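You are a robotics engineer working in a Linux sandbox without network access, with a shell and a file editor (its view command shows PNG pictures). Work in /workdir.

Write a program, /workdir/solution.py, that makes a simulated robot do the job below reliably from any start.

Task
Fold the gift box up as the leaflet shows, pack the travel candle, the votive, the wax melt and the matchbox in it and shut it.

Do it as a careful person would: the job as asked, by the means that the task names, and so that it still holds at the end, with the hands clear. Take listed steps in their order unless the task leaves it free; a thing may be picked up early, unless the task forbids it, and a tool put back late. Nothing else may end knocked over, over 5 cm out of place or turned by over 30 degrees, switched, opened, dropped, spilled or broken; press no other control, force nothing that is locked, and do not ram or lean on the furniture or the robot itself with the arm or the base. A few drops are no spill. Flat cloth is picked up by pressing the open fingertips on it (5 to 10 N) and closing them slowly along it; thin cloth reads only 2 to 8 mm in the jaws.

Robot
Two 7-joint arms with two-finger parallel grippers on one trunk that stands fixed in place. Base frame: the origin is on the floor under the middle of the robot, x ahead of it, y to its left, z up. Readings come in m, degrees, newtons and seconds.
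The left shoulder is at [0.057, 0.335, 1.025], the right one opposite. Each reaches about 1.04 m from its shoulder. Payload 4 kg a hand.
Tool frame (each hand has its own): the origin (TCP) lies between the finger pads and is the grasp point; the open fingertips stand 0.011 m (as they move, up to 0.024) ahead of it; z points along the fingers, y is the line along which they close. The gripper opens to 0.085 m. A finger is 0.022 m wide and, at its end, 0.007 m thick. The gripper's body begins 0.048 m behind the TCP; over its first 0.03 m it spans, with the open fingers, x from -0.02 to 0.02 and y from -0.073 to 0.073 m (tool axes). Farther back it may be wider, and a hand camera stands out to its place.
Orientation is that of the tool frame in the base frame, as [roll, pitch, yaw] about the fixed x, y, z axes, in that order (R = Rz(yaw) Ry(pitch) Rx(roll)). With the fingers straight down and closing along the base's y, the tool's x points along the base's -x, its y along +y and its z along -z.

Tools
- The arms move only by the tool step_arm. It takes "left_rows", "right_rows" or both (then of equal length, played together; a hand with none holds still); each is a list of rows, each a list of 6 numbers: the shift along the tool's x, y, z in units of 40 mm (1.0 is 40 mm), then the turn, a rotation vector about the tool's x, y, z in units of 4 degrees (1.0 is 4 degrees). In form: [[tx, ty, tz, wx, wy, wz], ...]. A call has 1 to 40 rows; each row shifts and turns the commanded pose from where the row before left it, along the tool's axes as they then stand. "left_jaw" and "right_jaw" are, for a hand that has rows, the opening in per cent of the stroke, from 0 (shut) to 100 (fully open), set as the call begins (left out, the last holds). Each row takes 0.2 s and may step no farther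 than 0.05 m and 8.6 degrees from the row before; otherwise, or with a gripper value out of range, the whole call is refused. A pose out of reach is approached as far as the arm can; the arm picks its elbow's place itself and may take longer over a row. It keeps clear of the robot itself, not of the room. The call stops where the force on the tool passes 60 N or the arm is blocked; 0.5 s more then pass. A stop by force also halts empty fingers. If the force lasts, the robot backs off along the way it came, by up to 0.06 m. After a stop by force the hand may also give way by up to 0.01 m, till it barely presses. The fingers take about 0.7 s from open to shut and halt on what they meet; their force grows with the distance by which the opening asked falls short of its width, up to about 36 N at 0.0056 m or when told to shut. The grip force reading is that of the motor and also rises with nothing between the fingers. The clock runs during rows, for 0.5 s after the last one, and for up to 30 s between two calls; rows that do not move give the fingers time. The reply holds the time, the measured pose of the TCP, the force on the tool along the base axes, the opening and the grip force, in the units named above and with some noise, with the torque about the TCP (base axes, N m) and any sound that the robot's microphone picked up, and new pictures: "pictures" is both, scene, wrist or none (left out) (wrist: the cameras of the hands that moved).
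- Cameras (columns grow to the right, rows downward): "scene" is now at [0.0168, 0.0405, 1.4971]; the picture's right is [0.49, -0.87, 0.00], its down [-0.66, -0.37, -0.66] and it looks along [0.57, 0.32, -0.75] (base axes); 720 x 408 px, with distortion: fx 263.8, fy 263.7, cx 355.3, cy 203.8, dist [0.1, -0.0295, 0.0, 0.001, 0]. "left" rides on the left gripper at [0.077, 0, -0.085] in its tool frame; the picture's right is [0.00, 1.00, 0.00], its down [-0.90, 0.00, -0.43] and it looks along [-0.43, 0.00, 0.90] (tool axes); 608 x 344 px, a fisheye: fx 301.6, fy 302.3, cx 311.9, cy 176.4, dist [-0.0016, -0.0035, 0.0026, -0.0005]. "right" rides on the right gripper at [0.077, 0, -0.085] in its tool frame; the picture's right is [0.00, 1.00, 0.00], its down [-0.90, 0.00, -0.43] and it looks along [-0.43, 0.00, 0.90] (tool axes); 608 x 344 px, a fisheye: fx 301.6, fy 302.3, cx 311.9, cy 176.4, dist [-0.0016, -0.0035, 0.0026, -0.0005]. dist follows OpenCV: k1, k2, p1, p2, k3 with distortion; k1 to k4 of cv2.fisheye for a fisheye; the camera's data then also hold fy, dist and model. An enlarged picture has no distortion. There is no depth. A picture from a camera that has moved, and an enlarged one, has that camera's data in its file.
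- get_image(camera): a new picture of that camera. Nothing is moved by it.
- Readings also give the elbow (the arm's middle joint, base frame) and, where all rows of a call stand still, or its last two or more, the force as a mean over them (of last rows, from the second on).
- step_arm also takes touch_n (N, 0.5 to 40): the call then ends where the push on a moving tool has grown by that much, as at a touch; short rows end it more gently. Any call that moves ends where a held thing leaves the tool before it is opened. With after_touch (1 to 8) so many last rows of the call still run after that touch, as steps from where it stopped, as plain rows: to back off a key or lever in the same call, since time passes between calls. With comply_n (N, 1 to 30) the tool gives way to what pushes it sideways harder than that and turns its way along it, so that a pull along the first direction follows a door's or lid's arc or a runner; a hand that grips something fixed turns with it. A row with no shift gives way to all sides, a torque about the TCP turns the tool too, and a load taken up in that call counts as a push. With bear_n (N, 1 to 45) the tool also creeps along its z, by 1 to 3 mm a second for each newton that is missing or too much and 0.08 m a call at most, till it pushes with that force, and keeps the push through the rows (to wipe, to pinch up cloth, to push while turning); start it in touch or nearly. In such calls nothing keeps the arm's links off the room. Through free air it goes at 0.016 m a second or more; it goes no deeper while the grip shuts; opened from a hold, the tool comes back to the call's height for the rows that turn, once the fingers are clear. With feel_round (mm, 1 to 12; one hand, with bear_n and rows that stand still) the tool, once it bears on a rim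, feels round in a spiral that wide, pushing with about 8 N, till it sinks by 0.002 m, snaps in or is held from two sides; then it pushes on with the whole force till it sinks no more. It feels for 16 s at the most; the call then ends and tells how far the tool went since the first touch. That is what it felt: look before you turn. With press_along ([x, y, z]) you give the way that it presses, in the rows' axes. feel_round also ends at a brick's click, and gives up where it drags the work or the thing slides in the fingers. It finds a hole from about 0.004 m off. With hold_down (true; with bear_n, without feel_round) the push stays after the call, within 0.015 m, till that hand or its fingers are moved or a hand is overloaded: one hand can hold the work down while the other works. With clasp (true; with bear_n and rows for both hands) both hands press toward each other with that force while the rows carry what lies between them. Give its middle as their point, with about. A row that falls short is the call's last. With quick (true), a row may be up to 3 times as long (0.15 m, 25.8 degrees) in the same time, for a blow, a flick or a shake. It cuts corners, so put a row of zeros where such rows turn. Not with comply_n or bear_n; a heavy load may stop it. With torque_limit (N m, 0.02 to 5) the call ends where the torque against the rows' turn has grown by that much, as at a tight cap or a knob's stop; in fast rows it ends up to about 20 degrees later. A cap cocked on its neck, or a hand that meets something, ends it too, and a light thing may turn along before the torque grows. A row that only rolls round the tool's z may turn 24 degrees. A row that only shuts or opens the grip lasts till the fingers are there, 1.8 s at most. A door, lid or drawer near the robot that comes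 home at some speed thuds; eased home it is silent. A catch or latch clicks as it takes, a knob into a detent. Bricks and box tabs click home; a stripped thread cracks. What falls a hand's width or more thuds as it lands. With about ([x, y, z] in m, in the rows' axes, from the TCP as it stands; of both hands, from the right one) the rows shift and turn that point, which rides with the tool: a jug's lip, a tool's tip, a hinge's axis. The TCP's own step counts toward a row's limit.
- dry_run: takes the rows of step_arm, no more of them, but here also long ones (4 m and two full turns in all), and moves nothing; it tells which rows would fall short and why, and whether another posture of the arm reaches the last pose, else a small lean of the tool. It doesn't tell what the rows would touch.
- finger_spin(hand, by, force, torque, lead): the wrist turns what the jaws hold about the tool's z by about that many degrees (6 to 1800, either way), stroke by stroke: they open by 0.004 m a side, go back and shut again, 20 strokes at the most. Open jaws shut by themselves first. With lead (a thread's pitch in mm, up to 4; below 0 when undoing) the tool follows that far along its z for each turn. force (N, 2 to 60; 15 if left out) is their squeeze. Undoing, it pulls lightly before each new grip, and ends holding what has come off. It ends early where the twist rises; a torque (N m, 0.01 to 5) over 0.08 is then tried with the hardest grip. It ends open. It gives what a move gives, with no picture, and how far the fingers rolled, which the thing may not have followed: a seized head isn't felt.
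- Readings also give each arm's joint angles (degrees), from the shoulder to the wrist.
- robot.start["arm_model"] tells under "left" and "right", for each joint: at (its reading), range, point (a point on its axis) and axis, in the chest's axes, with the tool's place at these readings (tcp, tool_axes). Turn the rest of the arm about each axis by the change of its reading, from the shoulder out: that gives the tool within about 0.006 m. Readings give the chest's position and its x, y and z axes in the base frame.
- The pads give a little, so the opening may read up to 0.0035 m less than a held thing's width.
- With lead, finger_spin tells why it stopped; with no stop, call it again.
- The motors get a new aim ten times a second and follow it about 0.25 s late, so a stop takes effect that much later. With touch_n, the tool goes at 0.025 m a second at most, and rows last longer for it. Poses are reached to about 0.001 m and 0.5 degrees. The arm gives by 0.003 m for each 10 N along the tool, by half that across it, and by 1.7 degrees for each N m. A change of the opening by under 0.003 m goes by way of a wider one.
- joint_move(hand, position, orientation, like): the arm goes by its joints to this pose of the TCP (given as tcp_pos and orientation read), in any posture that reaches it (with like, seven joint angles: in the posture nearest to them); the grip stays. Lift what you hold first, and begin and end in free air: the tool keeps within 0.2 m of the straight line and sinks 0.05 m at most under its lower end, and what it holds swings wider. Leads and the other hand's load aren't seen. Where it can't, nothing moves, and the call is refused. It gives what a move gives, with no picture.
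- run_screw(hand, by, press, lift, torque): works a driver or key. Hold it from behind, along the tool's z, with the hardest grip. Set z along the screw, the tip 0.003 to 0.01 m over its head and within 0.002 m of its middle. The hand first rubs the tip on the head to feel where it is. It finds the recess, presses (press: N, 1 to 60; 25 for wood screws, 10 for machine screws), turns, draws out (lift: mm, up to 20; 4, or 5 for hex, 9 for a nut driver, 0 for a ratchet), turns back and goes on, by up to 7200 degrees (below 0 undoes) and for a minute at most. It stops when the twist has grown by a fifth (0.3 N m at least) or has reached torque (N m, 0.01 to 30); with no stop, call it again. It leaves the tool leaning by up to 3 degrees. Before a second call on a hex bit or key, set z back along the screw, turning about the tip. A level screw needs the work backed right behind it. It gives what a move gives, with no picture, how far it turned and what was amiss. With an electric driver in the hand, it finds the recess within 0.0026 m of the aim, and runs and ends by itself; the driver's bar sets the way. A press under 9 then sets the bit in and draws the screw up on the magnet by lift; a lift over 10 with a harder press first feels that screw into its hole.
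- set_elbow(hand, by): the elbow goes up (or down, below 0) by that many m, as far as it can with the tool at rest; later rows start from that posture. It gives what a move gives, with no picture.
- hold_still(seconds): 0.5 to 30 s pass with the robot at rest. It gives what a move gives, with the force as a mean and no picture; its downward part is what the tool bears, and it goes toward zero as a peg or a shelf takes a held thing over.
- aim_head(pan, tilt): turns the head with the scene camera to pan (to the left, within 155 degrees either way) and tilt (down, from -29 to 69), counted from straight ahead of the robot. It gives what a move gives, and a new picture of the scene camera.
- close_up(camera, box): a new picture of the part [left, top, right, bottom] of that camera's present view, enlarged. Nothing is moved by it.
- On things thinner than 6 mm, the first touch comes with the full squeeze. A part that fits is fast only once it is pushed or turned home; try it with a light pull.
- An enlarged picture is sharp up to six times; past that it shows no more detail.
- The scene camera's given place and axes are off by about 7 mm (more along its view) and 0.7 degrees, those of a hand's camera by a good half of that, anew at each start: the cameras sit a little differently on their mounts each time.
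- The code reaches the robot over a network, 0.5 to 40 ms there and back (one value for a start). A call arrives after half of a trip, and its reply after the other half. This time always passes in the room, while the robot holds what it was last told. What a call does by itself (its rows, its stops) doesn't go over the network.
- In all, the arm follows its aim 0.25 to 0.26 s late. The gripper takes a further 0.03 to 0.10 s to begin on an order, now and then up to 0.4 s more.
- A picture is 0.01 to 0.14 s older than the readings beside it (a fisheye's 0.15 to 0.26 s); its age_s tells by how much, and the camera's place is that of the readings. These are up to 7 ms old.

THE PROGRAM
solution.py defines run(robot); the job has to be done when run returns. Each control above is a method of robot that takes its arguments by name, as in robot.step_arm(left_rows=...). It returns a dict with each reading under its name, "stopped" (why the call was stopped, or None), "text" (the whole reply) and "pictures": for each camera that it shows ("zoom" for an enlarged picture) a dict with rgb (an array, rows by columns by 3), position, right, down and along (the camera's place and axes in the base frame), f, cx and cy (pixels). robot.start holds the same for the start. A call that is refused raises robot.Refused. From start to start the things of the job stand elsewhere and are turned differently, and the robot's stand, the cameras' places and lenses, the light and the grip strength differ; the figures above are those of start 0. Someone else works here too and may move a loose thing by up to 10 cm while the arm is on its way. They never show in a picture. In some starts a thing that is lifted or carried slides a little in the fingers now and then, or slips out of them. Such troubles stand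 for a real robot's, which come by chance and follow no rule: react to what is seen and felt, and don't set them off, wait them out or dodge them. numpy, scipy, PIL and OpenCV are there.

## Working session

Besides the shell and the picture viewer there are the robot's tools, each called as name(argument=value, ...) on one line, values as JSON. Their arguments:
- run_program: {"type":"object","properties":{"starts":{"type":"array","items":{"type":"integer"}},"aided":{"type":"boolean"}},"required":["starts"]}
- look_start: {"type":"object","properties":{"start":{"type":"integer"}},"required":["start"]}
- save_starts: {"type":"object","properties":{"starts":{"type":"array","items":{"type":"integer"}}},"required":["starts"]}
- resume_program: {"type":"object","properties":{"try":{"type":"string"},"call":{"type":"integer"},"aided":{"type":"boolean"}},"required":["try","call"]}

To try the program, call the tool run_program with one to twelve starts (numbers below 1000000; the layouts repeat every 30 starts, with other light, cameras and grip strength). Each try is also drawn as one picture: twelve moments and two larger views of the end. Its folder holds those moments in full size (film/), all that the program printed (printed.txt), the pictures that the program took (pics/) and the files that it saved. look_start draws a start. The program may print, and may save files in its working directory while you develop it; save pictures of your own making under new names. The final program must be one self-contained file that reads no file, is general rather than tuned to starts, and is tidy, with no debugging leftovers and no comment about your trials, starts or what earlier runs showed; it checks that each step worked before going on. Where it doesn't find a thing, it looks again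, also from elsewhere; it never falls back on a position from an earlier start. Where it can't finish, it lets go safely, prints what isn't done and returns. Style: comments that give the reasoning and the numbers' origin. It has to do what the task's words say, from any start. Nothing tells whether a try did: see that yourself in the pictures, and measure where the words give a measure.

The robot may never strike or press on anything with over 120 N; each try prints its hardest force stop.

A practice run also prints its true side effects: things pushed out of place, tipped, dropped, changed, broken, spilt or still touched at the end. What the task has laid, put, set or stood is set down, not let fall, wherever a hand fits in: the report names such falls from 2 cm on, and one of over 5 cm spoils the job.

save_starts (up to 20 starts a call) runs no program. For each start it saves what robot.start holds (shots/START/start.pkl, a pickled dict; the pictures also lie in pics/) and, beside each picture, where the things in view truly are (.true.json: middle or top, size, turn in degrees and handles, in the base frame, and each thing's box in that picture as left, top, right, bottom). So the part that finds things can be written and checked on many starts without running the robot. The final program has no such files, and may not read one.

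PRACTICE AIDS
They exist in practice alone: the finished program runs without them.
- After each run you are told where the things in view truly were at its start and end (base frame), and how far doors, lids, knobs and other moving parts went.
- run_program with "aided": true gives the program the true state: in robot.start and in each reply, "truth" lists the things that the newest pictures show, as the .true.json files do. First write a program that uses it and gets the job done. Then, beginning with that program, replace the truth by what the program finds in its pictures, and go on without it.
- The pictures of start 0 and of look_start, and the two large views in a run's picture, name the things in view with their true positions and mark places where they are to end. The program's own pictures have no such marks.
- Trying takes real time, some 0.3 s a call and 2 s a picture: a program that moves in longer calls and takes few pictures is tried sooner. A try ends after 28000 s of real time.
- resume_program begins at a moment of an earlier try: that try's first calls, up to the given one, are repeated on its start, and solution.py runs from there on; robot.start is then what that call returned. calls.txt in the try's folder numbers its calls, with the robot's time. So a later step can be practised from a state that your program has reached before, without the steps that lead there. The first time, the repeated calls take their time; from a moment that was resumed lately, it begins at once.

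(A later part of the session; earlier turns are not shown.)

run_program(starts=[60,61,62,66], aided=true)

```text
start 60: the program ran to its end; ended at 557 s after 425 calls; force stops 0; side effects: none; picture: runs/054_start60/film.png
truly, at the start (base frame, m): gift box middle [0.604, 0.075, 0.741], turned -58.0 degrees; travel candle middle [0.481, 0.241, 0.753], turned 29.0 degrees; gift box inside top [0.606, 0.075, 0.743], turned -58.0 degrees; votive middle [0.729, -0.093, 0.754], turned 173.0 degrees; wax melt middle [0.65, 0.29, 0.749], turned 33.0 degrees; matchbox middle [0.821, 0.021, 0.748], turned 115.0 degrees; gift box right front ear middle [0.582, -0.044, 0.741], turned to 0.0 degrees (shut 90.0, open 0.0); gift box inner wall middle [0.5, 0.009, 0.741], turned to 0.0 degrees (shut 90.0, open 0.0); gift box wall top middle [0.517, 0.02, 0.741], turned to 0.0 degrees (shut 90.0, open 0.0); gift box front wall middle [0.535, 0.031, 0.741], turned to -0.0 degrees (shut 90.0, open 0.0); gift box left back ear middle [0.626, 0.193, 0.741], turned to 0.0 degrees (shut 90.0, open 0.0); gift box right side middle [0.651, -0.001, 0.741], turned to 0.0 degrees (shut 90.0, open 0.0); gift box left side middle [0.557, 0.15, 0.741], turned to 0.0 degrees (shut 90.0, open 0.0); leaflet middle [0.802, 0.427, 0.873], turned -47.0 degrees; gift box left lid wing middle [0.698, 0.227, 0.741], turned to 0.0 degrees (shut 90.0, open 0.0); gift box left front ear middle [0.488, 0.106, 0.741], turned to 0.0 degrees (shut 90.0, open 0.0)
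truly, at the end (base frame, m): gift box middle [0.51, 0.162, 0.741], turned -152.0 degrees; travel candle middle [0.561, 0.365, 0.753], turned 29.0 degrees; gift box inside top [0.511, 0.16, 0.743], turned -152.0 degrees; votive middle [0.729, -0.093, 0.754], turned 173.0 degrees; wax melt middle [0.65, 0.29, 0.749], turned 33.0 degrees; matchbox middle [0.821, 0.021, 0.748], turned 115.0 degrees; gift box wall top middle [0.481, 0.216, 0.777], turned to 90.8 degrees (shut 90.0, open 0.0); gift box lid flap middle [0.571, 0.05, 0.873], turned to -1.2 degrees (shut 90.0, open 0.0); gift box inner wall middle [0.483, 0.212, 0.759], turned to 88.1 degrees (shut 90.0, open 0.0); gift box front wall middle [0.48, 0.218, 0.759], turned to 89.1 degrees (shut 90.0, open 0.0); gift box left front ear middle [0.526, 0.239, 0.759], turned to 89.4 degrees (shut 90.0, open 0.0); gift box left side middle [0.574, 0.196, 0.759], turned to 89.2 degrees (shut 90.0, open 0.0); gift box right front ear middle [0.437, 0.191, 0.759], turned to 89.4 degrees (shut 90.0, open 0.0); gift box left back ear middle [0.584, 0.133, 0.759], turned to 91.6 degrees (shut 90.0, open 0.0); gift box lid middle [0.563, 0.064, 0.802], turned to 72.6 degrees (shut 90.0, open 0.0); gift box right side middle [0.447, 0.128, 0.759], turned to 89.2 degrees (shut 90.0, open 0.0)
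truly, parts that move: gift box right front ear turns from 90 (shut) to 0 (open) degrees: 0 at the start, -19.8 to 172 on the way, 89.4 at the end; gift box inner wall turns from 90 (shut) to 0 (open) degrees: 0 at the start, 0 to 116.6 on the way, 88.1 at the end; gift box wall top turns from 90 (shut) to 0 (open) degrees: 0 at the start, 0 to 93.2 on the way, 90.8 at the end; gift box front wall turns from 90 (shut) to 0 (open) degrees: -0 at the start, -0 to 93.9 on the way, 89.1 at the end; gift box left back ear turns from 90 (shut) to 0 (open) degrees: 0 at the start, -25.6 to 172 on the way, 91.6 at the end; gift box right side turns from 90 (shut) to 0 (open) degrees: 0 at the start, 0 to 143.5 on the way, 89.2 at the end; gift box left side turns from 90 (shut) to 0 (open) degrees: 0 at the start, 0 to 145.8 on the way, 89.2 at the end; gift box left lid wing turns from 90 (shut) to 0 (open) degrees: 0 at the start, 0 to 0 on the way, -0 at the end

start 61: the program ran to its end; ended at 494 s after 354 calls; force stops 0; side effects: none; picture: runs/054_start61/film.png
truly, at the start (base frame, m): gift box middle [0.456, -0.012, 0.741], turned -96.0 degrees; travel candle middle [0.413, 0.299, 0.753], turned 32.0 degrees; gift box inside top [0.457, -0.013, 0.743], turned -96.0 degrees; votive middle [0.376, -0.165, 0.754], turned -50.0 degrees; wax melt middle [0.503, 0.171, 0.749], turned 31.0 degrees; matchbox middle [0.425, -0.25, 0.748], turned -29.0 degrees; gift box right back ear middle [0.526, -0.11, 0.741], turned to 0.0 degrees (shut 90.0, open 0.0); gift box left side middle [0.466, 0.076, 0.741], turned to 0.0 degrees (shut 90.0, open 0.0); gift box right side middle [0.446, -0.101, 0.741], turned to 0.0 degrees (shut 90.0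, open 0.0); gift box left front ear middle [0.384, 0.085, 0.741], turned to 0.0 degrees (shut 90.0, open 0.0); gift box left back ear middle [0.546, 0.067, 0.741], turned to 0.0 degrees (shut 90.0, open 0.0); gift box right lid wing middle [0.606, -0.109, 0.741], turned to 0.0 degrees (shut 90.0, open 0.0); heart note shelf middle [0.528, -0.393, 0.748], turned 0.0 degrees; gift box right front ear middle [0.364, -0.091, 0.741], turned to 0.0 degrees (shut 90.0, open 0.0); gift box back wall middle [0.537, -0.021, 0.741], turned to -0.0 degrees (shut 90.0, open 0.0); gift box left lid wing middle [0.624, 0.049, 0.741], turned to 0.0 degrees (shut 90.0, open 0.0)
truly, at the end (base frame, m): gift box middle [0.476, 0.054, 0.741], turned -164.0 degrees; travel candle middle [0.413, 0.299, 0.753], turned 32.0 degrees; gift box inside top [0.476, 0.052, 0.743], turned -164.0 degrees; votive middle [0.366, -0.178, 0.754], turned -50.0 degrees; wax melt middle [0.562, 0.232, 0.749], turned 32.0 degrees; matchbox middle [0.425, -0.25, 0.748], turned -29.0 degrees; gift box wall top middle [0.459, 0.113, 0.777], turned to 90.8 degrees (shut 90.0, open 0.0); gift box lid flap middle [0.509, -0.064, 0.875], turned to -1.3 degrees (shut 90.0, open 0.0); gift box inner wall middle [0.46, 0.109, 0.759], turned to 88.1 degrees (shut 90.0, open 0.0); gift box front wall middle [0.458, 0.116, 0.759], turned to 89.1 degrees (shut 90.0, open 0.0); gift box left front ear middle [0.508, 0.126, 0.759], turned to 89.4 degrees (shut 90.0, open 0.0); gift box left side middle [0.545, 0.073, 0.759], turned to 89.1 degrees (shut 90.0, open 0.0); gift box right front ear middle [0.411, 0.099, 0.759], turned to 89.4 degrees (shut 90.0, open 0.0); gift box lid middle [0.506, -0.051, 0.804],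 turned to 72.8 degrees (shut 90.0, open 0.0); gift box left back ear middle [0.542, 0.011, 0.759], turned to 93.0 degrees (shut 90.0, open 0.0); gift box right side middle [0.407, 0.034, 0.759], turned to 89.1 degrees (shut 90.0, open 0.0)
truly, parts that move: gift box right back ear turns from 90 (shut) to 0 (open) degrees: 0 at the start, -41.6 to 172 on the way, 90.6 at the end; gift box left side turns from 90 (shut) to 0 (open) degrees: 0 at the start, 0 to 150.2 on the way, 89.1 at the end; gift box right side turns from 90 (shut) to 0 (open) degrees: 0 at the start, 0 to 150.5 on the way, 89.1 at the end; gift box left front ear turns from 90 (shut) to 0 (open) degrees: 0 at the start, -40.3 to 172 on the way, 89.4 at the end; gift box left back ear turns from 90 (shut) to 0 (open) degrees: 0 at the start, -40.3 to 172 on the way, 93 at the end; gift box right lid wing turns from 90 (shut) to 0 (open) degrees: 0 at the start, 0 to 0 on the way, -0 at the end; gift box right front ear turns from 90 (shut) to 0 (open) degrees: 0 at the start, -41.6 to 172 on the way, 89.4 at the end; gift box back wall turns from 90 (shut) to 0 (open) degrees: -0 at the start, -0.6 to 7.2 on the way, 7.2 at the end

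start 62: the program ran to its end; ended at 484 s after 363 calls; force stops 1, the hardest at 60 N; side effects: none; picture: runs/054_start62/film.png
truly, at the start (base frame, m): gift box middle [0.598, -0.002, 0.741], turned -43.0 degrees; travel candle middle [0.401, 0.251, 0.753], turned -48.0 degrees; gift box inside top [0.599, -0.001, 0.743], turned -43.0 degrees; votive middle [0.68, -0.153, 0.754], turned -150.0 degrees; wax melt middle [0.523, 0.163, 0.749], turned 76.0 degrees; matchbox middle [0.749, -0.27, 0.748], turned -72.0 degrees; gift box inner wall middle [0.514, -0.092, 0.741], turned to 0.0 degrees (shut 90.0, open 0.0); gift box wall top middle [0.528, -0.077, 0.741], turned to 0.0 degrees (shut 90.0, open 0.0); gift box right front ear middle [0.607, -0.123, 0.741], turned to 0.0 degrees (shut 90.0, open 0.0); gift box front wall middle [0.542, -0.062, 0.741], turned to -0.0 degrees (shut 90.0, open 0.0); gift box left front ear middle [0.477, -0.001, 0.741], turned to 0.0 degrees (shut 90.0, open 0.0); gift box right side middle [0.663, -0.063, 0.741], turned to 0.0 degrees (shut 90.0, open 0.0); gift box left back ear middle [0.589, 0.117, 0.741], turned to 0.0 degrees (shut 90.0, open 0.0); gift box left side middle [0.533, 0.059, 0.741], turned to 0.0 degrees (shut 90.0, open 0.0); gift box left lid wing middle [0.65, 0.169, 0.741], turned to 0.0 degrees (shut 90.0, open 0.0); gift box back wall middle [0.654, 0.057, 0.741], turned to -0.0 degrees (shut 90.0, open 0.0)
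truly, at the end (base frame, m): gift box middle [0.488, 0.147, 0.741], turned -161.0 degrees; travel candle middle [0.457, 0.351, 0.753], turned -48.0 degrees; gift box inside top [0.488, 0.145, 0.743], turned -161.0 degrees; votive middle [0.68, -0.153, 0.754], turned -150.0 degrees; wax melt middle [0.647, 0.258, 0.749], turned 76.0 degrees; matchbox middle [0.749, -0.27, 0.748], turned -72.0 degrees; gift box wall top middle [0.468, 0.205, 0.777], turned to 90.2 degrees (shut 90.0, open 0.0); gift box lid flap middle [0.528, 0.028, 0.875], turned to -1.1 degrees (shut 90.0, open 0.0); gift box inner wall middle [0.469, 0.201, 0.759], turned to 88.6 degrees (shut 90.0, open 0.0); gift box front wall middle [0.467, 0.208, 0.759], turned to 89.1 degrees (shut 90.0, open 0.0); gift box left front ear middle [0.516, 0.221, 0.759], turned to 89.4 degrees (shut 90.0, open 0.0); gift box left side middle [0.556, 0.17, 0.759], turned to 89.1 degrees (shut 90.0, open 0.0); gift box lid middle [0.523, 0.042, 0.804], turned to 70.9 degrees (shut 90.0, open 0.0); gift box left back ear middle [0.556, 0.107, 0.759], turned to 92.3 degrees (shut 90.0, open 0.0); gift box right side middle [0.42, 0.124, 0.759], turned to 89.0 degrees (shut 90.0, open 0.0); gift box left lid wing middle [0.599, 0.067, 0.806], turned to 0.0 degrees (shut 90.0, open 0.0)
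truly, parts that move: gift box inner wall turns from 90 (shut) to 0 (open) degrees: 0 at the start, 0 to 110.7 on the way, 88.6 at the end; gift box wall top turns from 90 (shut) to 0 (open) degrees: 0 at the start, 0 to 92.6 on the way, 90.2 at the end; gift box right front ear turns from 90 (shut) to 0 (open) degrees: 0 at the start, -17.7 to 172.1 on the way, 89.4 at the end; gift box front wall turns from 90 (shut) to 0 (open) degrees: -0 at the start, -0 to 92.7 on the way, 89.1 at the end; gift box left front ear turns from 90 (shut) to 0 (open) degrees: 0 at the start, -31.5 to 172 on the way, 89.4 at the end; gift box right side turns from 90 (shut) to 0 (open) degrees: 0 at the start, 0 to 142.7 on the way, 89 at the end; gift box left back ear turns from 90 (shut) to 0 (open) degrees: 0 at the start, -31.5 to 172.1 on the way, 92.3 at the end; gift box left side turns from 90 (shut) to 0 (open) degrees: 0 at the start, 0 to 147.9 on the way, 89.1 at the end

start 66: the program ran to its end; ended at 523 s after 363 calls; force stops 0; side effects: none; picture: runs/054_start66/film.png
truly, at the start (base frame, m): gift box middle [0.545, 0.231, 0.741], turned 154.0 degrees; travel candle middle [0.359, 0.25, 0.753], turned 127.0 degrees; gift box inside top [0.544, 0.229, 0.743], turned 154.0 degrees; votive middle [0.624, -0.061, 0.754], turned -67.0 degrees; wax melt middle [0.39, 0.173, 0.749], turned 44.0 degrees; matchbox middle [0.815, -0.077, 0.748], turned -156.0 degrees; gift box right front ear middle [0.502, 0.343, 0.741], turned to 0.0 degrees (shut 90.0, open 0.0); gift box wall top middle [0.591, 0.323, 0.741], turned to 0.0 degrees (shut 90.0, open 0.0); gift box inner wall middle [0.6, 0.341, 0.741], turned to 0.0 degrees (shut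 90.0, open 0.0); gift box front wall middle [0.581, 0.304, 0.741], turned to -0.0 degrees (shut 90.0, open 0.0); gift box right side middle [0.465, 0.27, 0.741], turned to 0.0 degrees (shut 90.0, open 0.0); gift box right back ear middle [0.43, 0.197, 0.741], turned to 0.0 degrees (shut 90.0, open 0.0); gift box left front ear middle [0.661, 0.265, 0.741], turned to 0.0 degrees (shut 90.0, open 0.0); gift box back wall middle [0.509, 0.157, 0.741], turned to -0.0 degrees (shut 90.0, open 0.0); gift box left side middle [0.625, 0.191, 0.741], turned to 0.0 degrees (shut 90.0, open 0.0); leaflet middle [0.816, 0.386, 0.873], turned -50.0 degrees
truly, at the end (base frame, m): gift box middle [0.553, 0.152, 0.741], turned -165.0 degrees; travel candle middle [0.359, 0.25, 0.753], turned 127.0 degrees; gift box inside top [0.554, 0.15, 0.743], turned -165.0 degrees; votive middle [0.707, -0.1, 0.754], turned -66.0 degrees; wax melt middle [0.411, 0.349, 0.749], turned 52.0 degrees; matchbox middle [0.815, -0.077, 0.748], turned -156.0 degrees; gift box lid flap middle [0.586, 0.032, 0.874], turned to -1.4 degrees (shut 90.0, open 0.0); gift box wall top middle [0.537, 0.211, 0.777], turned to 89.7 degrees (shut 90.0, open 0.0); gift box inner wall middle [0.538, 0.207, 0.759], turned to 89.1 degrees (shut 90.0, open 0.0); gift box front wall middle [0.537, 0.214, 0.759], turned to 89.1 degrees (shut 90.0, open 0.0); gift box left front ear middle [0.586, 0.224, 0.759], turned to 89.4 degrees (shut 90.0, open 0.0); gift box left side middle [0.623, 0.171, 0.759], turned to 88.9 degrees (shut 90.0, open 0.0); gift box lid middle [0.583, 0.046, 0.804], turned to 72.3 degrees (shut 90.0, open 0.0); gift box right side middle [0.484, 0.133, 0.759], turned to 88.9 degrees (shut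 90.0, open 0.0); gift box left back ear middle [0.619, 0.107, 0.759], turned to 90.9 degrees (shut 90.0, open 0.0); gift box right back ear middle [0.52, 0.08, 0.759], turned to 90.6 degrees (shut 90.0, open 0.0)
truly, parts that move: gift box right front ear turns from 90 (shut) to 0 (open) degrees: 0 at the start, -25.3 to 172 on the way, 89.4 at the end; gift box wall top turns from 90 (shut) to 0 (open) degrees: 0 at the start, 0 to 92.1 on the way, 89.7 at the end; gift box inner wall turns from 90 (shut) to 0 (open) degrees: 0 at the start, 0 to 119.5 on the way, 89.1 at the end; gift box front wall turns from 90 (shut) to 0 (open) degrees: -0 at the start, -0.2 to 93.7 on the way, 89.1 at the end; gift box right side turns from 90 (shut) to 0 (open) degrees: 0 at the start, 0 to 145.5 on the way, 88.9 at the end; gift box right back ear turns from 90 (shut) to 0 (open) degrees: 0 at the start, -25.3 to 172 on the way, 90.6 at the end; gift box left front ear turns from 90 (shut) to 0 (open) degrees: 0 at the start, -16.4 to 172 on the way, 89.4 at the end; gift box back wall turns from 90 (shut) to 0 (open) degrees: -0 at the start, -0.7 to 7.1 on the way, 6.9 at the end
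```

```bash
cd /workdir; ./L 60 4 | cut -c1-200; for s in 61 62 66; do ./L $s 4 | grep -v "work:\|lift_edge\|get_under\|press_home" | cut -c1-220; done
```

```text
/workdir/runs/054_start60
[78 136s] STEP 4 fold_next turn in the right ears
[89 156s] hold 0.7s worker left cam -90 margin 16 holder [23.2 -0.5 6.2] [9.8 -17.3 -61] [-3.5 -2.6 20.4]
[109 185s] look3 0.94 at [600 73 299] err [0 -0.3] -0.1 LS=72/75 LFE=92 LBE=91 RS=76 RFE=-7 RBE=-15/-6
[109 185s] STEP 5 fold_next turn in the right ears
[109 185s] stageplan 7.7s goal [500 175 739.6 210] [16, 12, 16, 16, 16, 16, 16, 16]
[116 203s] pick travel candle left ([479.9, 242.5, 739.6], [1.1, 0.5], [0, 0, -150] 48.0
[121 212s] set_down travel candle [560 365 739.6] high 0.0
[125 219s] look2 0.82 at [600 74 299] err [0.7 -0.3] -0.3 LS=72/75 LFE=92 LBE=91 RS=75 RFE=-7 RBE=-14/-6
[134 232s] look2 0.87 at [504 175 210] err [0.9 -1.1] 0.2 LS=76 LFE=92 LBE=91 RS=73/76 RFE=-6 RBE=-13/-6
[144 246s] hold 10.4s worker right cam -90 margin 16 holder [-22 3.7 7.2] [17.7 21.4 29.8] [-3 1.1 22.4]
[164 276s] look3 0.89 at [502 176 210] err [0.3 -0.3] 0.0 LS=76 LFE=92 LBE=91 RS=76 RFE=87/93 RBE=47/29
[172 283s] hold 0.7s worker right cam -90 margin 16 holder [-23.8 2.9 7.3] [17.8 21.6 30] [-2.8 1.4 22.5]
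[185 299s] look3 0.95 at [501 176 210] err [-0.4 -0.5] 0.6 LS=75 LFE=93 LBE=91 RS=76 RFE=88/93 RBE=94/91
[185 299s] STEP 6 fold_next fold the front wall over and lock it
[195 312s] hold 0.6s worker left cam (-90, -180 margin 12 holder [12.3 35.8 3.8] [9.7 -26.2 30.2] [-1.8 -3.1 20.5]
[197 314s] lift_edge:1021 L[-0.8 -159.7 3.8]F[1 1 -0] R[11.9 31.8 3.3]F[1 1 27] w0,0 base=0 front=0 top=-0 inner=-0 LS=77 RS=76 LFE=91 RFE=93 box [0.5 3.8] 0.3
[199 315s] lift_edge:1022 L[-0.2 -158.6 -0.2]F[0 0 -0] R[11.9 31.8 3.3]F[2 1 26] w0,0 base=0 front=0 top=-0 inner=-0 LS=77 RS=76 LFE=91 RFE=93 box [0.5 3.8] 0.3
[201 317s] lift_edge:1023 L[-0.1 -154.1 -0.3]F[-0 -2 2] R[11.9 31.9 3.4]F[2 1 26] w0,0 base=0 front=0 top=-0 inner=-0 LS=77 RS=76 LFE=91 RFE=93 box [0.5 3.8] 0.3
[203 319s] lift_edge:1024 L[-0.1 -150.1 -0.2]F[-0 -7 4] R[11.9 31.9 3.4]F[1 1 26] w0,0 base=0 front=0 top=-0 inner=-0 LS=77 RS=76 LFE=91 RFE=93 box [0.5 3.8] 0.3
[205 323s] lift_edge:1026 L[0.7 -122 33.7]F[0 -4 1] R[12.3 32.4 3.4]F[1 2 27] w0,0 base=0 front=6 top=56 inner=14 LS=77 RS=76 LFE=91 RFE=93 box [0.2 5.2] 0.3
[207 324s] work:1215 L[-1.1 -158.1 4.3]F[-0 -0 0] R[12.3 32.4 3.4]F[0 2 27] w0,0 base=0 front=0 top=25 inner=3 LS=77 RS=76 LFE=91 RFE=93 box [0.2 5.2] 0.3
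[209 326s] work:1220 L[-0.6 -149.4 3.7]F[0 1 1] R[12.4 32.4 3.4]F[1 3 27] w0,0 base=0 front=0 top=25 inner=3 LS=77 RS=76 LFE=91 RFE=93 box [0.2 5.2] 0.3
[211 327s] work:1220 L[-0.9 -143.1 13.5]F[-2 -2 0] R[12.4 32.4 3.4]F[1 1 26] w0,0 base=0 front=1 top=31 inner=4 LS=77 RS=76 LFE=91 RFE=93 box [0.2 5.2] 0.3
[213 328s] work:1220 L[-0.4 -132.3 28.6]F[0 -2 0] R[12.4 32.4 3.4]F[1 2 27] w0,0 base=0 front=8 top=42 inner=8 LS=77 RS=76 LFE=91 RFE=93 box [0.2 5.2] 0.3
[215 329s] work:1220 L[-0.1 -118.2 41.9]F[1 -3 -0] R[12.4 32.4 3.4]F[1 2 27] w0,0 base=0 front=18 top=50 inner=10 LS=76 RS=76 LFE=91 RFE=93 box [0.2 5.2] 0.3
[217 330s] work:1220 L[-0.8 -106.6 49.4]F[1 -3 0] R[12.3 32.4 3.4]F[0 3 26] w0,0 base=0 front=29 top=53 inner=11 LS=76 RS=76 LFE=91 RFE=93 box [0.2 5.2] 0.3
[219 331s] work:1220 L[0.8 -90.4 55.5]F[2 -4 3] R[11.7 32.6 3.4]F[0 3 27] w0,0 base=0 front=44 top=57 inner=11 LS=76 RS=76 LFE=91 RFE=93 box [0.2 5.2] -0.7
[221 332s] work:1220 L[0.5 -74.4 57.1]F[2 -3 2] R[11.7 32.6 3.4]F[-0 3 27] w0,0 base=0 front=60 top=58 inner=11 LS=76 RS=76 LFE=91 RFE=93 box [0.2 5.2] -0.7
[223 333s] work:1220 L[0.2 -61.8 54.3]F[-0 -1 2] R[11.7 32.6 3.4]F[1 2 27] w0,0 base=0 front=71 top=63 inner=11 LS=76 RS=76 LFE=91 RFE=93 box [0.2 5.2] -0.7
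[225 334s] work:1220 L[-0 -56.2 49.2]F[-1 -0 3] R[11.7 32.6 3.4]F[1 3 26] w0,0 base=0 front=74 top=72 inner=11 LS=76 RS=76 LFE=91 RFE=93 box [0.2 5.2] -0.7
[227 335s] work:1220 L[0.2 -52.8 46.2]F[1 1 8] R[11.7 32.6 3.4]F[0 2 27] w0,0 base=0 front=78 top=72 inner=14 LS=77 RS=76 LFE=97 RFE=99 box [0.2 5.2] -0.7
[229 336s] work:1220 L[-0 -50.4 44]F[2 2 12] R[11.7 32.6 3.3]F[2 2 28] w0,0 base=0 front=81 top=70 inner=19 LS=78 RS=77 LFE=101 RFE=103 box [0.2 5.2] -0.7
[231 339s] work:1221 L[-25.7 -49.7 41.1]F[5 1 12] R[11.6 32.4 3.3]F[2 3 28] w0,0 base=0 front=84 top=71 inner=20 LS=80 RS=79 LFE=108 RFE=109 box [0.2 5.2] -0.7
[233 342s] work:1222 L[-28.5 -57.7 17.3]F[-0 -0 6] R[11.6 32.3 3.3]F[2 3 28] w37,0 base=0 front=85 top=72 inner=14 LS=80 RS=80 LFE=103 RFE=104 box [0.2 5.2] -0.7
[234 344s] STOP stopped in row 5 (left hand: the held thing left the tool; the commanded pose is now the measured one
[235 345s] STOP stopped in row 2 (left hand: the held thing left the tool; the commanded pose is now the measured one
[237 346s] work:1223 L[-28.6 -65.8 17.2]F[0 -1 12] R[11.5 32.3 3.3]F[2 3 28] w33,0 base=0 front=74 top=70 inner=16 LS=77 RS=77 LFE=85 RFE=86 box [0.2 5.2] -0.7
[238 346s] work:1223 L[-28.6 -65.8 17.2]F[0 -1 12] R[11.5 32.3 3.3]F[2 3 28] w33,0 base=0 front=74 top=70 inner=16 LS=77 RS=77 LFE=85 RFE=86 box [0.2 5.2] -0.7
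[239 346s] work:1223 L[-28.6 -65.8 17.2]F[0 -1 12] R[11.5 32.3 3.3]F[2 3 28] w33,0 base=0 front=74 top=70 inner=16 LS=77 RS=77 LFE=85 RFE=86 box [0.2 5.2] -0.7
[241 347s] press_home:1231 L[-28.5 -65.6 16.8]F[1 -1 11] R[16.9 34.3 44]F[1 0 0] w34,0 base=0 front=74 top=70 inner=17 LS=78 RS=77 LFE=85 RFE=86 box [0.2 5.2] -0.7
[243 348s] press_home:1231 L[-28.5 -65.6 16.7]F[1 -1 10] R[16.5 34.2 61]F[0 -0 -0] w34,0 base=0 front=74 top=70 inner=17 LS=78 RS=77 LFE=85 RFE=86 box [0.2 5.2] -0.7
[245 352s] travel:925 L[-28.6 -65.9 16.3]F[2 -1 10] R[49.3 -58.9 65.1]F[0 1 1] w34,0 base=0 front=73 top=71 inner=17 LS=78 RS=77 LFE=85 RFE=86 box [0.2 5.2] -0.7
[248 357s] press_home:1235 L[-28.6 -65.9 16.8]F[-0 -0 1] R[50.2 -60 48.8]F[-1 -1 2] w33,0 base=0 front=73 top=72 inner=16 LS=78 RS=77 LFE=85 RFE=86 box [0.2 5.2] -0.7
[250 359s] press_home:1237 L[-28.4 -66 16.4]F[-0 -0 1] R[49.7 -59.1 44.6]F[4 1 14] w33,0 base=0 front=73 top=67 inner=30 LS=78 RS=78 LFE=85 RFE=86 box [0.2 5.2] -0.7
[252 361s] press_home:1237 L[-27.9 -66.7 16.5]F[-1 -1 0] R[50 -60.2 43.8]F[9 3 30] w33,0 base=-1 front=73 top=67 inner=35 LS=80 RS=80 LFE=85 RFE=86 box [-0.7 5.7] -0.7
[254 363s] press_home:1237 L[-27.4 -66.7 16.5]F[-2 -3 0] R[49.6 -60.4 42.9]F[13 4 42] w32,0 base=-2 front=73 top=68 inner=38 LS=81 RS=81 LFE=86 RFE=86 box [-1.2 4.9] -0.7
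[255 365s] STOP stopped in row 2 (left hand: the held thing left the tool; the commanded pose is now the measured one
[257 366s] press_home:1238 L[-28.1 -66.6 19.3]F[0 -1 4] R[48.5 -62.5 82.4]F[-0 1 -1] w32,0 base=0 front=74 top=62 inner=22 LS=77 RS=77 LFE=86 RFE=86 box [-0.2 6.6] -0.7
[258 366s] press_home:1238 L[-28.1 -66.6 19.3]F[0 -1 4] R[48.5 -62.5 82.4]F[-0 1 -1] w32,0 base=0 front=74 top=62 inner=22 LS=77 RS=77 LFE=86 RFE=86 box [-0.2 6.6] -0.7
[260 372s] work:1225 L[-28.1 -66.1 19.8]F[-0 -1 5] R[48.8 -62.5 82.8]F[0 -0 -0] w36,0 base=0 front=78 top=62 inner=22 LS=77 RS=77 LFE=86 RFE=86 box [-0.2 6.6] -0.7
[262 373s] work:1226 L[-23.5 -88.4 75.8]F[0 1 -1] R[52.1 -81.8 82.8]F[0 -0 -0] w30,0 base=0 front=49 top=39 inner=17 LS=77 RS=77 LFE=86 RFE=86 box [-0.5 27.7] -2.7
[265 373s] look3 0.94 at [513 160 208] err [0.7 3.2] 0.4 front=56/49 top=35/39 inner=68/17 LS=78 LFE=93/86 LBE=91 RS=76 RFE=89/86 RBE=94/91
[276 390s] hold 0.7s worker left cam (-90, -180 margin 16 holder [9.3 32.4 5.5] [-1.1 -27.7 27.5] [-2.3 -2.6 20.6]
[278 392s] work:1220 L[0.1 -137 24.8]F[0 -0 -0] R[9.2 30 5.1]F[1 1 26] w0,0 base=0 front=48 top=39 inner=17 LS=77 RS=77 LFE=86 RFE=86 box [0.1 2.3] 0.2
[280 393s] work:1220 L[-0.2 -123.9 7.3]F[-1 -0 -0] R[9.2 30 5.1]F[1 1 27] w0,0 base=0 front=48 top=39 inner=17 LS=77 RS=77 LFE=86 RFE=86 box [0.1 2.3] 0.2
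[282 394s] work:1220 L[0.4 -113.9 21.3]F[-1 0 -1] R[9.2 30 5.1]F[2 1 29] w0,0 base=0 front=48 top=39 inner=17 LS=77 RS=77 LFE=86 RFE=86 box [0.1 2.3] 0.2
[284 395s] work:1220 L[0 -101.7 28.7]F[-0 0 -0] R[10 29.6 5.1]F[2 1 28] w0,0 base=0 front=48 top=39 inner=17 LS=77 RS=77 LFE=86 RFE=86 box [-0.8 2.8] 0.2
[286 396s] work:1220 L[0.8 -87.2 36.9]F[1 -1 -1] R[10 29.6 5.1]F[1 1 28] w0,0 base=0 front=71 top=39 inner=17 LS=77 RS=77 LFE=86 RFE=86 box [-0.8 2.8] 0.2
[288 398s] work:1220 L[0.8 -73.2 45.3]F[0 -1 1] R[10 29.6 5.1]F[1 1 28] w0,0 base=0 front=84 top=40 inner=17 LS=76 RS=77 LFE=88 RFE=88 box [-0.8 2.8] 0.2
[290 399s] work:1220 L[1.4 -59.4 45.4]F[-0 -2 1] R[10 29.6 5.1]F[2 -0 28] w0,0 base=0 front=93 top=47 inner=18 LS=77 RS=77 LFE=103 RFE=103 box [-0.8 2.8] 0.2
[292 400s] work:1220 L[0.6 -52.3 43.6]F[-0 -4 5] R[10 29.6 5.1]F[2 1 28] w0,0 base=0 front=94 top=51 inner=26 LS=77 RS=77 LFE=106 RFE=106 box [-0.8 2.8] 0.2
[294 401s] work:1220 L[0.5 -52 41.6]F[2 -6 11] R[10 29.6 5.1]F[1 1 27] w0,0 base=0 front=94 top=50 inner=35 LS=77 RS=77 LFE=106 RFE=106 box [-0.8 2.8] 0.2
[296 404s] work:1221 L[-24.7 -47.4 41.4]F[5 -2 11] R[9.9 29.7 5.1]F[1 0 27] w0,0 base=0 front=94 top=53 inner=33 LS=78 RS=78 LFE=106 RFE=106 box [-0.8 2.8] 0.2
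[298 407s] work:1222 L[-27.2 -51.4 25.7]F[5 -1 21] R[9.9 29.7 5.1]F[1 -1 28] w36,0 base=0 front=88 top=36 inner=90 LS=78 RS=78 LFE=90 RFE=90 box [-0.8 2.8] 0.2
[300 409s] work:1223 L[-27.3 -52.2 24]F[2 9 18] R[9.9 29.5 5.1]F[0 0 27] w36,0 base=0 front=88 top=38 inner=96 LS=80 RS=80 LFE=89 RFE=89 box [-0.8 2.8] 0.2
[302 411s] press_home:1231 L[-27.7 -52.3 23.5]F[4 5 19] R[16.3 34.7 45.1]F[-1 1 0] w35,0 base=-1 front=88 top=40 inner=99 LS=80 RS=80 LFE=89 RFE=89 box [-0.8 0.6] 0.2
[304 412s] press_home:1231 L[-27.8 -53.2 23.4]F[1 5 19] R[15.4 33.9 65.3]F[0 -0 0] w33,0 base=-1 front=88 top=43 inner=101 LS=82 RS=82 LFE=89 RFE=89 box [-0.8 0.6] 0.2
[306 416s] travel:925 L[-28 -60.3 14.3]F[0 -2 5] R[50.9 -54.6 63.7]F[-0 1 0] w9,0 base=0 front=90 top=63 inner=117 LS=86 RS=86 LFE=90 RFE=90 box [-0.8 0.6] 0.2
[309 421s] press_home:1235 L[-27.8 -61 13.6]F[0 -1 0] R[50.7 -55.7 43.3]F[1 -0 2] w9,0 base=0 front=90 top=63 inner=116 LS=87 RS=87 LFE=90 RFE=90 box [-0.3 1.4] 0.2
[311 423s] press_home:1237 L[-27.1 -60.9 13.4]F[-2 -0 0] R[51 -55.2 41.4]F[5 2 15] w10,0 base=-1 front=90 top=80 inner=101 LS=88 RS=88 LFE=90 RFE=90 box [-1.7 1] 0.2
[313 425s] press_home:1237 L[-26.2 -61.6 13.3]F[-3 -1 -0] R[51.4 -54.6 40.3]F[10 4 30] w10,0 base=-1 front=90 top=88 inner=93 LS=88 RS=88 LFE=90 RFE=90 box [-1.7 1] -0.8
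[315 427s] press_home:1237 L[-26.2 -61.3 13.3]F[-4 -1 0] R[50.8 -55 39.9]F[14 5 42] w10,0 base=-2 front=90 top=93 inner=88 LS=89 RS=89 LFE=90 RFE=90 box [-2.2 0.1] -0.8
[317 428s] press_home:1238 L[-25.7 -61.7 13.7]F[-1 -1 0] R[52.5 -55.6 52.2]F[-0 0 -0] w10,0 base=0 front=89 top=93 inner=88 LS=89 RS=89 LFE=89 RFE=89 box [-1.2 1.9] -0.8
[319 430s] press_home:1238 L[-26.5 -60.5 13.6]F[0 -0 -0] R[52.1 -55.9 80.8]F[0 -0 1] w10,0 base=0 front=89 top=93 inner=88 LS=89 RS=89 LFE=89 RFE=89 box [-1.7 1] 0.2
[321 431s] work:1225 L[-26.4 -60.6 14.4]F[0 0 -0] R[52.1 -56.4 80.5]F[-0 0 -0] w30,0 base=0 front=89 top=91 inner=88 LS=89 RS=89 LFE=89 RFE=89 box [-1.7 1] 0.2
[323 432s] work:1226 L[-25.5 -60.7 72.7]F[-0 -0 1] R[52.1 -56.4 80.6]F[-0 -0 -0] w30,0 base=0 front=89 top=91 inner=88 LS=89 RS=89 LFE=89 RFE=89 box [-1.7 1] 0.2
[326 432s] look3 0.84 at [514 160 208] err [-0.7 0.1] 0.2 front=85/89 top=87/91 inner=92/88 LS=85/89 LFE=89 LBE=91 RS=92 RFE=89 RBE=94/91
[326 432s] STEP 7 fold_next raise the back wall
[336 445s] hold 0.7s worker right cam -90 margin 16 holder [-19.8 -10.1 4.8] [-6.3 19.2 57.9] [-3 0.8 22.6]
[338 446s] lift_edge:1021 L[-20.1 -7.7 4.4]F[2 0 27] R[3.1 263.1 5.1]F[-1 0 -0] w0,0 base=0 back=0 lid=-0? flap=-0 LBE=92 RBE=91? box [0.3 -2.3] 0.3
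[340 448s] lift_edge:1022 L[-20.1 -7.7 4.4]F[1 -0 27] R[2.1 263 -0.3]F[0 -1 -0] w0,0 base=0 back=0 lid=-0? flap=-0 LBE=92 RBE=91? box [0.3 -2.3] 0.3
[342 450s] lift_edge:1023 L[-20.1 -7.7 4.4]F[1 -1 28] R[1.5 257.4 -0.3]F[-0 1 1] w0,0 base=0 back=0? lid=0 flap=-0 LBE=92 RBE=91? box [0.3 -2.3] 0.3
[344 452s] lift_edge:1024 L[-20.2 -7.7 4.4]F[1 -1 27] R[2 255 -0.4]F[0 4 2] w0,0 base=0 back=0? lid=0 flap=-0 LBE=92 RBE=91? box [0.3 -2.3] 0.3
[346 455s] lift_edge:1026 L[-20 -8.3 4.3]F[1 -1 28] R[-2.2 205.2 111.5]F[1 3 2] w0,0 base=0 back=6 lid=0? flap=2 LBE=92 RBE=91? box [0.3 -2.3] -0.7
[348 457s] get_under_lid:1260 L[-20.1 -8.4 4.4]F[1 -2 29] R[-3.3 265.8 43.6]F[-0 -0 -0] w0,0 base=0 back=0 lid=0? flap=1 LBE=92 RBE=91? box [0.3 -2.3] -0.7
[350 459s] get_under_lid:1262 L[-20.1 -8.4 4.4]F[1 -1 28] R[-3.1 267.8 8.8]F[0 0 -0] w0,0 base=0 back=0 lid=0? flap=1 LBE=92 RBE=91? box [0.3 -2.3] -0.7
[352 467s] work:1285 L[-20.1 -8.3 4.3]F[1 -1 27] R[-2.6 79.8 30.5]F[3 5 11] w0,0 base=0 back=0 lid=128 flap=1? LBE=92 RBE=91 box [0.3 -2.3] -0.7
[354 471s] work:1286 L[-20.2 -8.3 4.3]F[0 -1 27] R[-3.3 232.9 149.9]F[-0 0 -1] w0,0 base=0 back=5 lid=128? flap=1? LBE=92 RBE=91 box [0.3 -2.3] -0.7
[359 474s] look3 0.65 at [513 160 208] err [-1.2 -0] 0.2 front=91 top=86/91 inner=92/88 back=16/5 lid=45/128 LS=86/89 LFE=89 LBE=90 RS=89 RFE=89 RBE=94/91
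[369 484s] hold 1.0s worker right cam -90 margin 16 holder [-20 -10.4 4.9] [-5.9 19.4 57] [-3.1 0.1 22.7]
[371 487s] get_under_lid:1262 L[-19.2 -9 4.5]F[3 1 28] R[6.3 265.9 9.7]F[0 0 0] w0,0 base=0 back=5 lid=128? flap=-1? LBE=92 RBE=91 box [-1.1 -0.9] 1.2
[373 494s] work:1285 L[-19.4 -9.1 4.4]F[2 0 27] R[1.2 78.1 32.2]F[2 6 12] w0,0 base=0 back=0 lid=129 flap=-1? LBE=92 RBE=91 box [-1.1 -0.9] 1.2
[375 499s] work:1286 L[-19.5 -9.1 4.5]F[3 -0 27] R[7.1 230.6 149.9]F[-0 1 -1] w0,0 base=0 back=5 lid=129? flap=-1? LBE=92 RBE=91 box [-1.1 -0.9] 1.2
[380 501s] look3 0.75 at [512 160 208] err [-1.5 -0.4] 0.0 front=90 top=86/91 inner=92/88 back=13/5 lid=58/129 LS=86/89 LFE=89 LBE=90 RS=89 RFE=89 RBE=94/91
[391 511s] hold 1.1s worker right cam -90 margin 16 holder [-18.1 -10.9 4.8] [-6.1 19 58.1] [-3.1 0.8 22.4]
[393 514s] get_under_lid:1262 L[-18.5 -9.7 4.4]F[1 0 28] R[4.4 266.9 10.3]F[-0 1 -0] w0,0 base=0 back=5 lid=129? flap=-1? LBE=92 RBE=91 box [0.3 -1] 0.6
[395 521s] work:1285 L[-18.6 -9.7 4.3]F[1 -0 27] R[-0.4 78.5 31.5]F[2 5 11] w0,0 base=0 back=0 lid=129 flap=-1? LBE=92 RBE=91 box [0.3 -1] 0.6
[397 526s] work:1286 L[-18.8 -9.8 4.4]F[2 -1 28] R[2.9 231.1 150.2]F[0 0 0] w0,0 base=0 back=5 lid=129? flap=-1? LBE=92 RBE=91 box [0.3 -1] 0.6
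[402 528s] look3 0.76 at [511 160 208] err [-0.6 -0.7] -0.0 front=89 top=86/91 inner=92/88 back=14/5 lid=61/129 LS=86/89 LFE=89 LBE=90 RS=90 RFE=89 RBE=94/91
[413 538s] hold 1.0s worker right cam -90 margin 16 holder [-19.5 -11.6 4.9] [-6.3 19.2 57.7] [-2.6 0.6 22.7]
[415 541s] get_under_lid:1262 L[-20.4 -10.4 4.4]F[1 -0 27] R[1.6 267.4 9.9]F[0 1 0] w0,0 base=0 back=5 lid=129? flap=-1? LBE=92 RBE=91 box [0.8 -1.1] 0.3
[417 548s] work:1285 L[-20.5 -10.5 4.4]F[1 0 27] R[-2.2 77.8 31.4]F[2 5 11] w0,0 base=0 back=0 lid=129 flap=-1? LBE=92 RBE=91 box [0.8 -1.1] 0.3
[419 553s] work:1286 L[-20.5 -10.6 4.4]F[1 1 28] R[2.6 229.3 149.1]F[1 -1 -1] w0,0 base=0 back=5 lid=129? flap=-1? LBE=92 RBE=91 box [0.8 -1.1] 0.3
[424 555s] look3 0.73 at [510 161 208] err [-1 -1.2] -0.5 front=89 top=86/91 inner=92/88 back=14/5 lid=63/129 LS=86/89 LFE=89 LBE=89 RS=90 RFE=89 RBE=94/91
[424 555s] FAILED Failed('the card did not stay folded' fold_next:1972 < run:2083
/workdir/runs/054_start61
[83 146s] STEP 4 fold_next turn in the right ears
[90 156s] pick votive right ([376.2, -161.1, 739.5], [-0.2, -1.9], [7.5, -13 , -60] 40.2
[95 165s] set_down votive [365 -175 739.5] high 0.0
[105 180s] hold 1.4s worker right cam -90 margin 6 holder [-21.8 -3.5 6.2] [2.5 19.7 82.9] [-2.9 1.8 22.7]
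[125 208s] look3 0.94 at [451 -11 263] err [0.1 4.1] -0.8 LS=76 LFE=-16 LBE=-15/-18 RS=77 RFE=91 RBE=90
[125 208s] STEP 5 fold_next turn in the left ears
[136 227s] hold 0.8s worker left cam 90 margin 16 holder [21.4 1.6 7.8] [-3.6 -27.8 -97.4] [-2.6 -1.9 23.2]
[156 256s] look3 0.97 at [454 -10 263] err [1.5 1.3] 0.1 LS=77 LFE=96/93 LBE=88/93 RS=75/78 RFE=91 RBE=89
[156 256s] STEP 6 fold_next fold the front wall over and lock it
[156 256s] stageplan 2.2s goal [475 50 739.5 195] [16, 7, 16, 16, 16, 16, 16]
[163 269s] pick wax melt left ([500.2, 171.6, 739.5], [3.8, -1.6], [0, 0, 0] 46.4
[168 277s] set_down wax melt [560 230 739.5] high 0.0
[171 283s] look2 0.96 at [453 -11 263] err [1.2 2.1] 0.1 LS=76 LFE=97/93 LBE=88/93 RS=76 RFE=91 RBE=89
[180 295s] look2 0.87 at [478 49 195] err [-1 1] 0.2 LS=74/79 LFE=97/93 LBE=89/93 RS=80 RFE=91 RBE=89
[190 308s] hold 5.6s worker left cam (-90, -180 margin 16 holder [19.4 29 7.7] [11.9 -25.6 -75.3] [-2.1 -2.3 22.1]
[237 354s] travel:925 L[-26.1 -61.4 13.2]F[0 1 4] R[51.6 -62 61.6]F[0 1 -1] w9,0 base=0 front=90 top=63 inner=116 LS=87 RS=87 LFE=90 RFE=90 box [-2.4 2.6] 0.0
[242 361s] heard: click, click
[256 368s] look3 0.81 at [478 51 195] err [-1.7 1.2] -0.3 front=88 top=87/91 inner=92/88 LS=88 LFE=89 LBE=89/93 RS=89 RFE=89 RBE=90
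[256 368s] STEP 7 fold_next raise the back wall
[266 384s] hold 0.8s worker right cam -90 margin 9 holder [-16.6 -10.7 5] [-1.9 19.9 45.3] [-3.5 1.2 22.3]
[289 412s] look3 0.90 at [476 50 195] err [-2.9 -0] -0.3 front=86/89 top=87/91 inner=92/88 back=13/7 lid=58/130 LS=86/89 LFE=89 LBE=89/93 RS=93/89 RFE=89 RBE=90
[300 422s] hold 0.9s worker right cam -90 margin 8 holder [-18.9 -10.2 4.9] [-2.1 19.6 45.6] [-3.4 0.8 22.1]
[311 439s] look3 0.91 at [476 52 196] err [-1.9 0.7] -0.6 front=87/89 top=86/91 inner=92/88 back=12/7 lid=64/130 LS=87 LFE=89 LBE=90/93 RS=94/89 RFE=89 RBE=90
[321 448s] hold 0.9s worker right cam -90 margin 11 holder [-20.1 -9.2 5] [-1.9 20 45.6] [-2.6 1 22.1]
[332 465s] look3 0.89 at [475 52 196] err [-2.1 -0.3] -0.8 front=85/89 top=86/91 inner=92/88 back=13/7 lid=66/130 LS=87 LFE=89 LBE=91 RS=93/89 RFE=89 RBE=90
[342 474s] hold 1.0s worker right cam -90 margin 11 holder [-19.7 -9.6 5.1] [-1.9 20 46.1] [-2.9 1.4 22.2]
[353 492s] look3 0.93 at [474 53 196] err [-1.8 -0.2] -0.1 front=85/89 top=85/91 inner=92/88 back=12/7 lid=67/130 LS=88 LFE=89 LBE=92 RS=92/89 RFE=89 RBE=90
[353 492s] FAILED Failed('the card did not stay folded' fold_next:1972 < run:2083
/workdir/runs/054_start62
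[78 137s] STEP 4 fold_next turn in the right ears
[88 150s] hold 0.7s worker left cam -90 margin -3 holder [24.8 2.1 5.8] [14.1 -14.3 -46.1] [-3.3 -1.8 20.9]
[108 179s] look3 0.82 at [595 -6 314] err [-1.1 -0.3] 0.2 LS=72/75 LFE=91 LBE=93 RS=84/76 RFE=-13/-5 RBE=-19/-5
[108 179s] STEP 5 fold_next turn in the right ears
[108 179s] stageplan 5.2s goal [500 150 739.7 195] [10, 16, 16, 16, 16, 16, 16, 16]
[115 196s] pick travel candle left ([401 , 252.2, 739.7], [-2 , -0.2], [10.6, 10.6, -135] 48.0
[120 204s] set_down travel candle [455 350 739.7] high 0.0
[127 213s] pick wax melt left ([524.8, 165.3, 739.7], [-1.8, -0.3], [0, 0, -135] 45.8
[132 221s] set_down wax melt [650 260 739.7] high 0.0
[135 228s] look2 0.84 at [596 -7 314] err [-3.1 -0.3] -0.3 LS=73/75 LFE=91 LBE=93 RS=79/76 RFE=-13/-5 RBE=-19/-5
[144 242s] look2 0.81 at [500 153 195] err [1.4 -1.7] -0.0 LS=75 LFE=91 LBE=93 RS=75 RFE=-12/-5 RBE=-18/-5
[153 256s] hold 8.8s worker right cam -90 margin 10 holder [-20.2 6.3 6.6] [16 23 15.2] [-2.6 1.1 22.5]
[159 265s] STOP stopped in row 2 (left hand: the force on the tool passed its limit at 60 N (the readings are from after the stop; the commanded pose is now the mea
[164 269s] look3 0.94 at [491 142 198] err [0.9 0] 0.0 LS=75 LFE=91 LBE=91 RS=69 RFE=88/91 RBE=48/-5
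[173 279s] hold 0.9s worker right cam -90 margin 11 holder [-23.2 3.3 7.7] [18.8 30.5 18.1] [-2.5 1.2 22.1]
[186 294s] look3 0.93 at [489 144 198] err [1.1 0.3] -0.4 LS=77 LFE=90/82 LBE=90 RS=75 RFE=89 RBE=93
[186 294s] STEP 6 fold_next fold the front wall over and lock it
[196 306s] hold 0.6s worker left cam (-90, -180 margin 16 holder [11 35 3.6] [4 -27.6 18.4] [-1.9 -2.9 20.7]
[235 337s] STOP stopped in row 6 (left hand: the held thing left the tool; the commanded pose is now the measured one
[244 344s] travel:925 L[-28.6 -61.2 13.2]F[-1 1 4] R[51.3 -54.8 66]F[-0 -0 1] w9,0 base=0 front=90 top=69 inner=111 LS=87 RS=87 LFE=90 RFE=90 box [-0.2 1.3] 0.5
[250 353s] heard: click, click
[264 360s] look3 0.82 at [489 149 199] err [1.5 2.6] 0.1 front=87 top=87/90 inner=92/88 LS=89 LFE=89 LBE=90 RS=92 RFE=89 RBE=93
[264 360s] STEP 7 fold_next raise the back wall
[276 375s] hold 0.6s worker right cam -90 margin 16 holder [-17.7 -13.9 6] [10.5 17.2 49] [-3.1 0.9 23.2]
[299 403s] look3 0.82 at [489 144 199] err [-0.5 -3.1] 0.2 front=78/89 top=86/90 inner=92/88 back=14/8 lid=58/128 LS=86/89 LFE=89 LBE=91 RS=91 RFE=89 RBE=93
[309 412s] hold 0.9s worker right cam -90 margin 16 holder [-17.1 -15.5 5.9] [10.2 17.5 49] [-2.8 0.9 23]
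[320 429s] look3 0.83 at [487 144 199] err [-0.7 -2.6] 0.1 front=79/89 top=86/90 inner=92/88 back=14/8 lid=61/127 LS=85/89 LFE=89 LBE=91 RS=91 RFE=89 RBE=93
[330 438s] hold 0.9s worker right cam -90 margin 16 holder [-16.3 -15.6 5.9] [10.3 17.1 49.3] [-3.4 1 23]
[341 455s] look3 0.80 at [489 144 199] err [-0.5 -3.3] -0.0 front=77/89 top=86/90 inner=92/89 back=15/8 lid=63/127 LS=85/89 LFE=89 LBE=92 RS=90 RFE=89 RBE=93
[351 464s] hold 1.0s worker right cam -90 margin 16 holder [-16.9 -13.9 6.1] [10.3 16.9 48.7] [-2.9 1.3 22.9]
[362 482s] look3 0.78 at [488 143 199] err [-1.2 -3.5] 0.0 front=78/89 top=86/90 inner=92/89 back=16/8 lid=62/126 LS=85/89 LFE=89 LBE=93 RS=91 RFE=89 RBE=93
[362 482s] FAILED Failed('the card did not stay folded' fold_next:1972 < run:2083
/workdir/runs/054_start66
[90 156s] STEP 4 fold_next turn in the right ears
[102 181s] hold 0.9s worker left cam -90 margin 0 holder [-22.3 -8.4 7.8] [14.3 -32.7 -26.5] [-3 -3.2 19.3]
[122 209s] look3 0.86 at [537 225 154] err [-2.2 3.3] -0.3 LS=76 LFE=-15/-5 LBE=-23/-5 RS=74 RFE=89 RBE=90
[122 209s] STEP 5 fold_next turn in the left ears
[133 235s] hold 1.0s worker left cam 90 margin 16 holder [22.1 -3.3 6.2] [-18 8.9 154] [-2.8 -3.4 19.6]
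[153 263s] look3 0.96 at [538 223 154] err [0 2.8] 0.2 LS=74 LFE=92 LBE=90 RS=72 RFE=90 RBE=90
[153 263s] STEP 6 fold_next fold the front wall over and lock it
[153 263s] stageplan 2.7s goal [550 150 739.7 195] [16, 16, 16, 16, 16, 16, 16]
[161 282s] pick votive right ([626 , -59.6, 739.7], [-3 , -1.4], [0, 0, 150] 39.9
[166 291s] set_down votive [710 -100 739.7] high 0.0
[173 300s] pick wax melt left ([481.7, 381.2, 739.7], [-3.7, -1.2], [0, 0, -120] 43.5
[178 308s] set_down wax melt [410 350 739.7] high 0.0
[181 315s] look2 0.98 at [538 223 154] err [-0.4 2.8] 0.1 LS=73 LFE=92 LBE=90 RS=71 RFE=90 RBE=90
[190 326s] look2 0.89 at [554 151 195] err [-0.1 3.1] -0.2 LS=77 LFE=92 LBE=90 RS=70 RFE=91 RBE=90
[200 341s] hold 6.0s worker left cam (-90, -180 margin 16 holder [11.3 29.6 3.9] [2.2 -27.9 14.9] [-2.2 -2.6 20.2]
[246 379s] travel:925 L[-26.9 -59.9 16.3]F[-1 -4 10] R[51.4 -53.2 66.8]F[-0 -0 0] w11,0 base=0 front=91 top=57 inner=120 LS=86 RS=86 LFE=90 RFE=90 box [-2.6 -0.8] -0.2
[252 388s] heard: click, click
[266 395s] look3 0.83 at [556 149 195] err [-2.4 -0.7] -0.3 front=86/89 top=87/90 inner=92/89 LS=86/89 LFE=89 LBE=90 RS=90 RFE=89 RBE=90
[266 395s] STEP 7 fold_next raise the back wall
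[277 408s] hold 0.7s worker right cam -90 margin 16 holder [-15.7 -13.1 5.9] [10.9 16.7 46] [-3.3 1.3 22.3]
[300 437s] look3 0.70 at [554 149 195] err [-3.4 -0.7] 0.0 front=89 top=87/90 inner=92/89 back=17/7 lid=55/128 LS=82/89 LFE=89 LBE=91 RS=94/89 RFE=89 RBE=90
[310 448s] hold 1.0s worker right cam -90 margin 16 holder [-14.8 -11.7 5.8] [11.5 16.4 45.2] [-3.8 1.4 21.9]
[321 465s] look3 0.79 at [553 152 195] err [-2.5 1.2] -0.3 front=90 top=87/90 inner=92/89 back=14/7 lid=62/128 LS=82/89 LFE=89 LBE=91 RS=94/89 RFE=89 RBE=90
[331 476s] hold 1.0s worker right cam -90 margin 16 holder [-14.8 -12.7 5.9] [11.3 16.7 45.3] [-3 1.1 21.9]
[342 494s] look3 0.74 at [553 150 195] err [-2.4 -1] -0.3 front=89 top=86/90 inner=92/89 back=16/7 lid=63/128 LS=82/89 LFE=89 LBE=92 RS=93/89 RFE=89 RBE=90
[351 503s] hold 1.0s worker right cam -90 margin 16 holder [-13.1 -12.1 5.9] [11.1 16.5 45.5] [-3.8 0.9 22.2]
[362 520s] look3 0.66 at [550 152 195] err [-2.8 0.9] -0.2 front=89 top=86/90 inner=92/89 back=20/7 lid=59/128 LS=81/89 LFE=89 LBE=93 RS=94/89 RFE=89 RBE=90
[362 520s] FAILED Failed('the card did not stay folded' fold_next:1972 < run:2083
```

```bash
cd /workdir; for d in runs/0[0-4]*; do f=$d/printed.txt; n=$(grep -c "BW=" $f 2>/dev/null); [ "$n" != 0 ] && [ -n "$n" ] && echo $d $n $(grep -o "BW=[0-9]*" $f | cut -d= -f2 | sort -n | tail -1); done; ls runs/054_start60
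```

```text
runs/005_start1 5 0
calls.txt
ck_01_21.bin
ck_02_32.bin
ck_03_55.bin
ck_04_78.bin
ck_05_109.bin
ck_06_185.bin
ck_07_326.bin
ck_99_424.bin
film
film.png
log.txt
pics
printed.txt
solution.py
views.pkl
```

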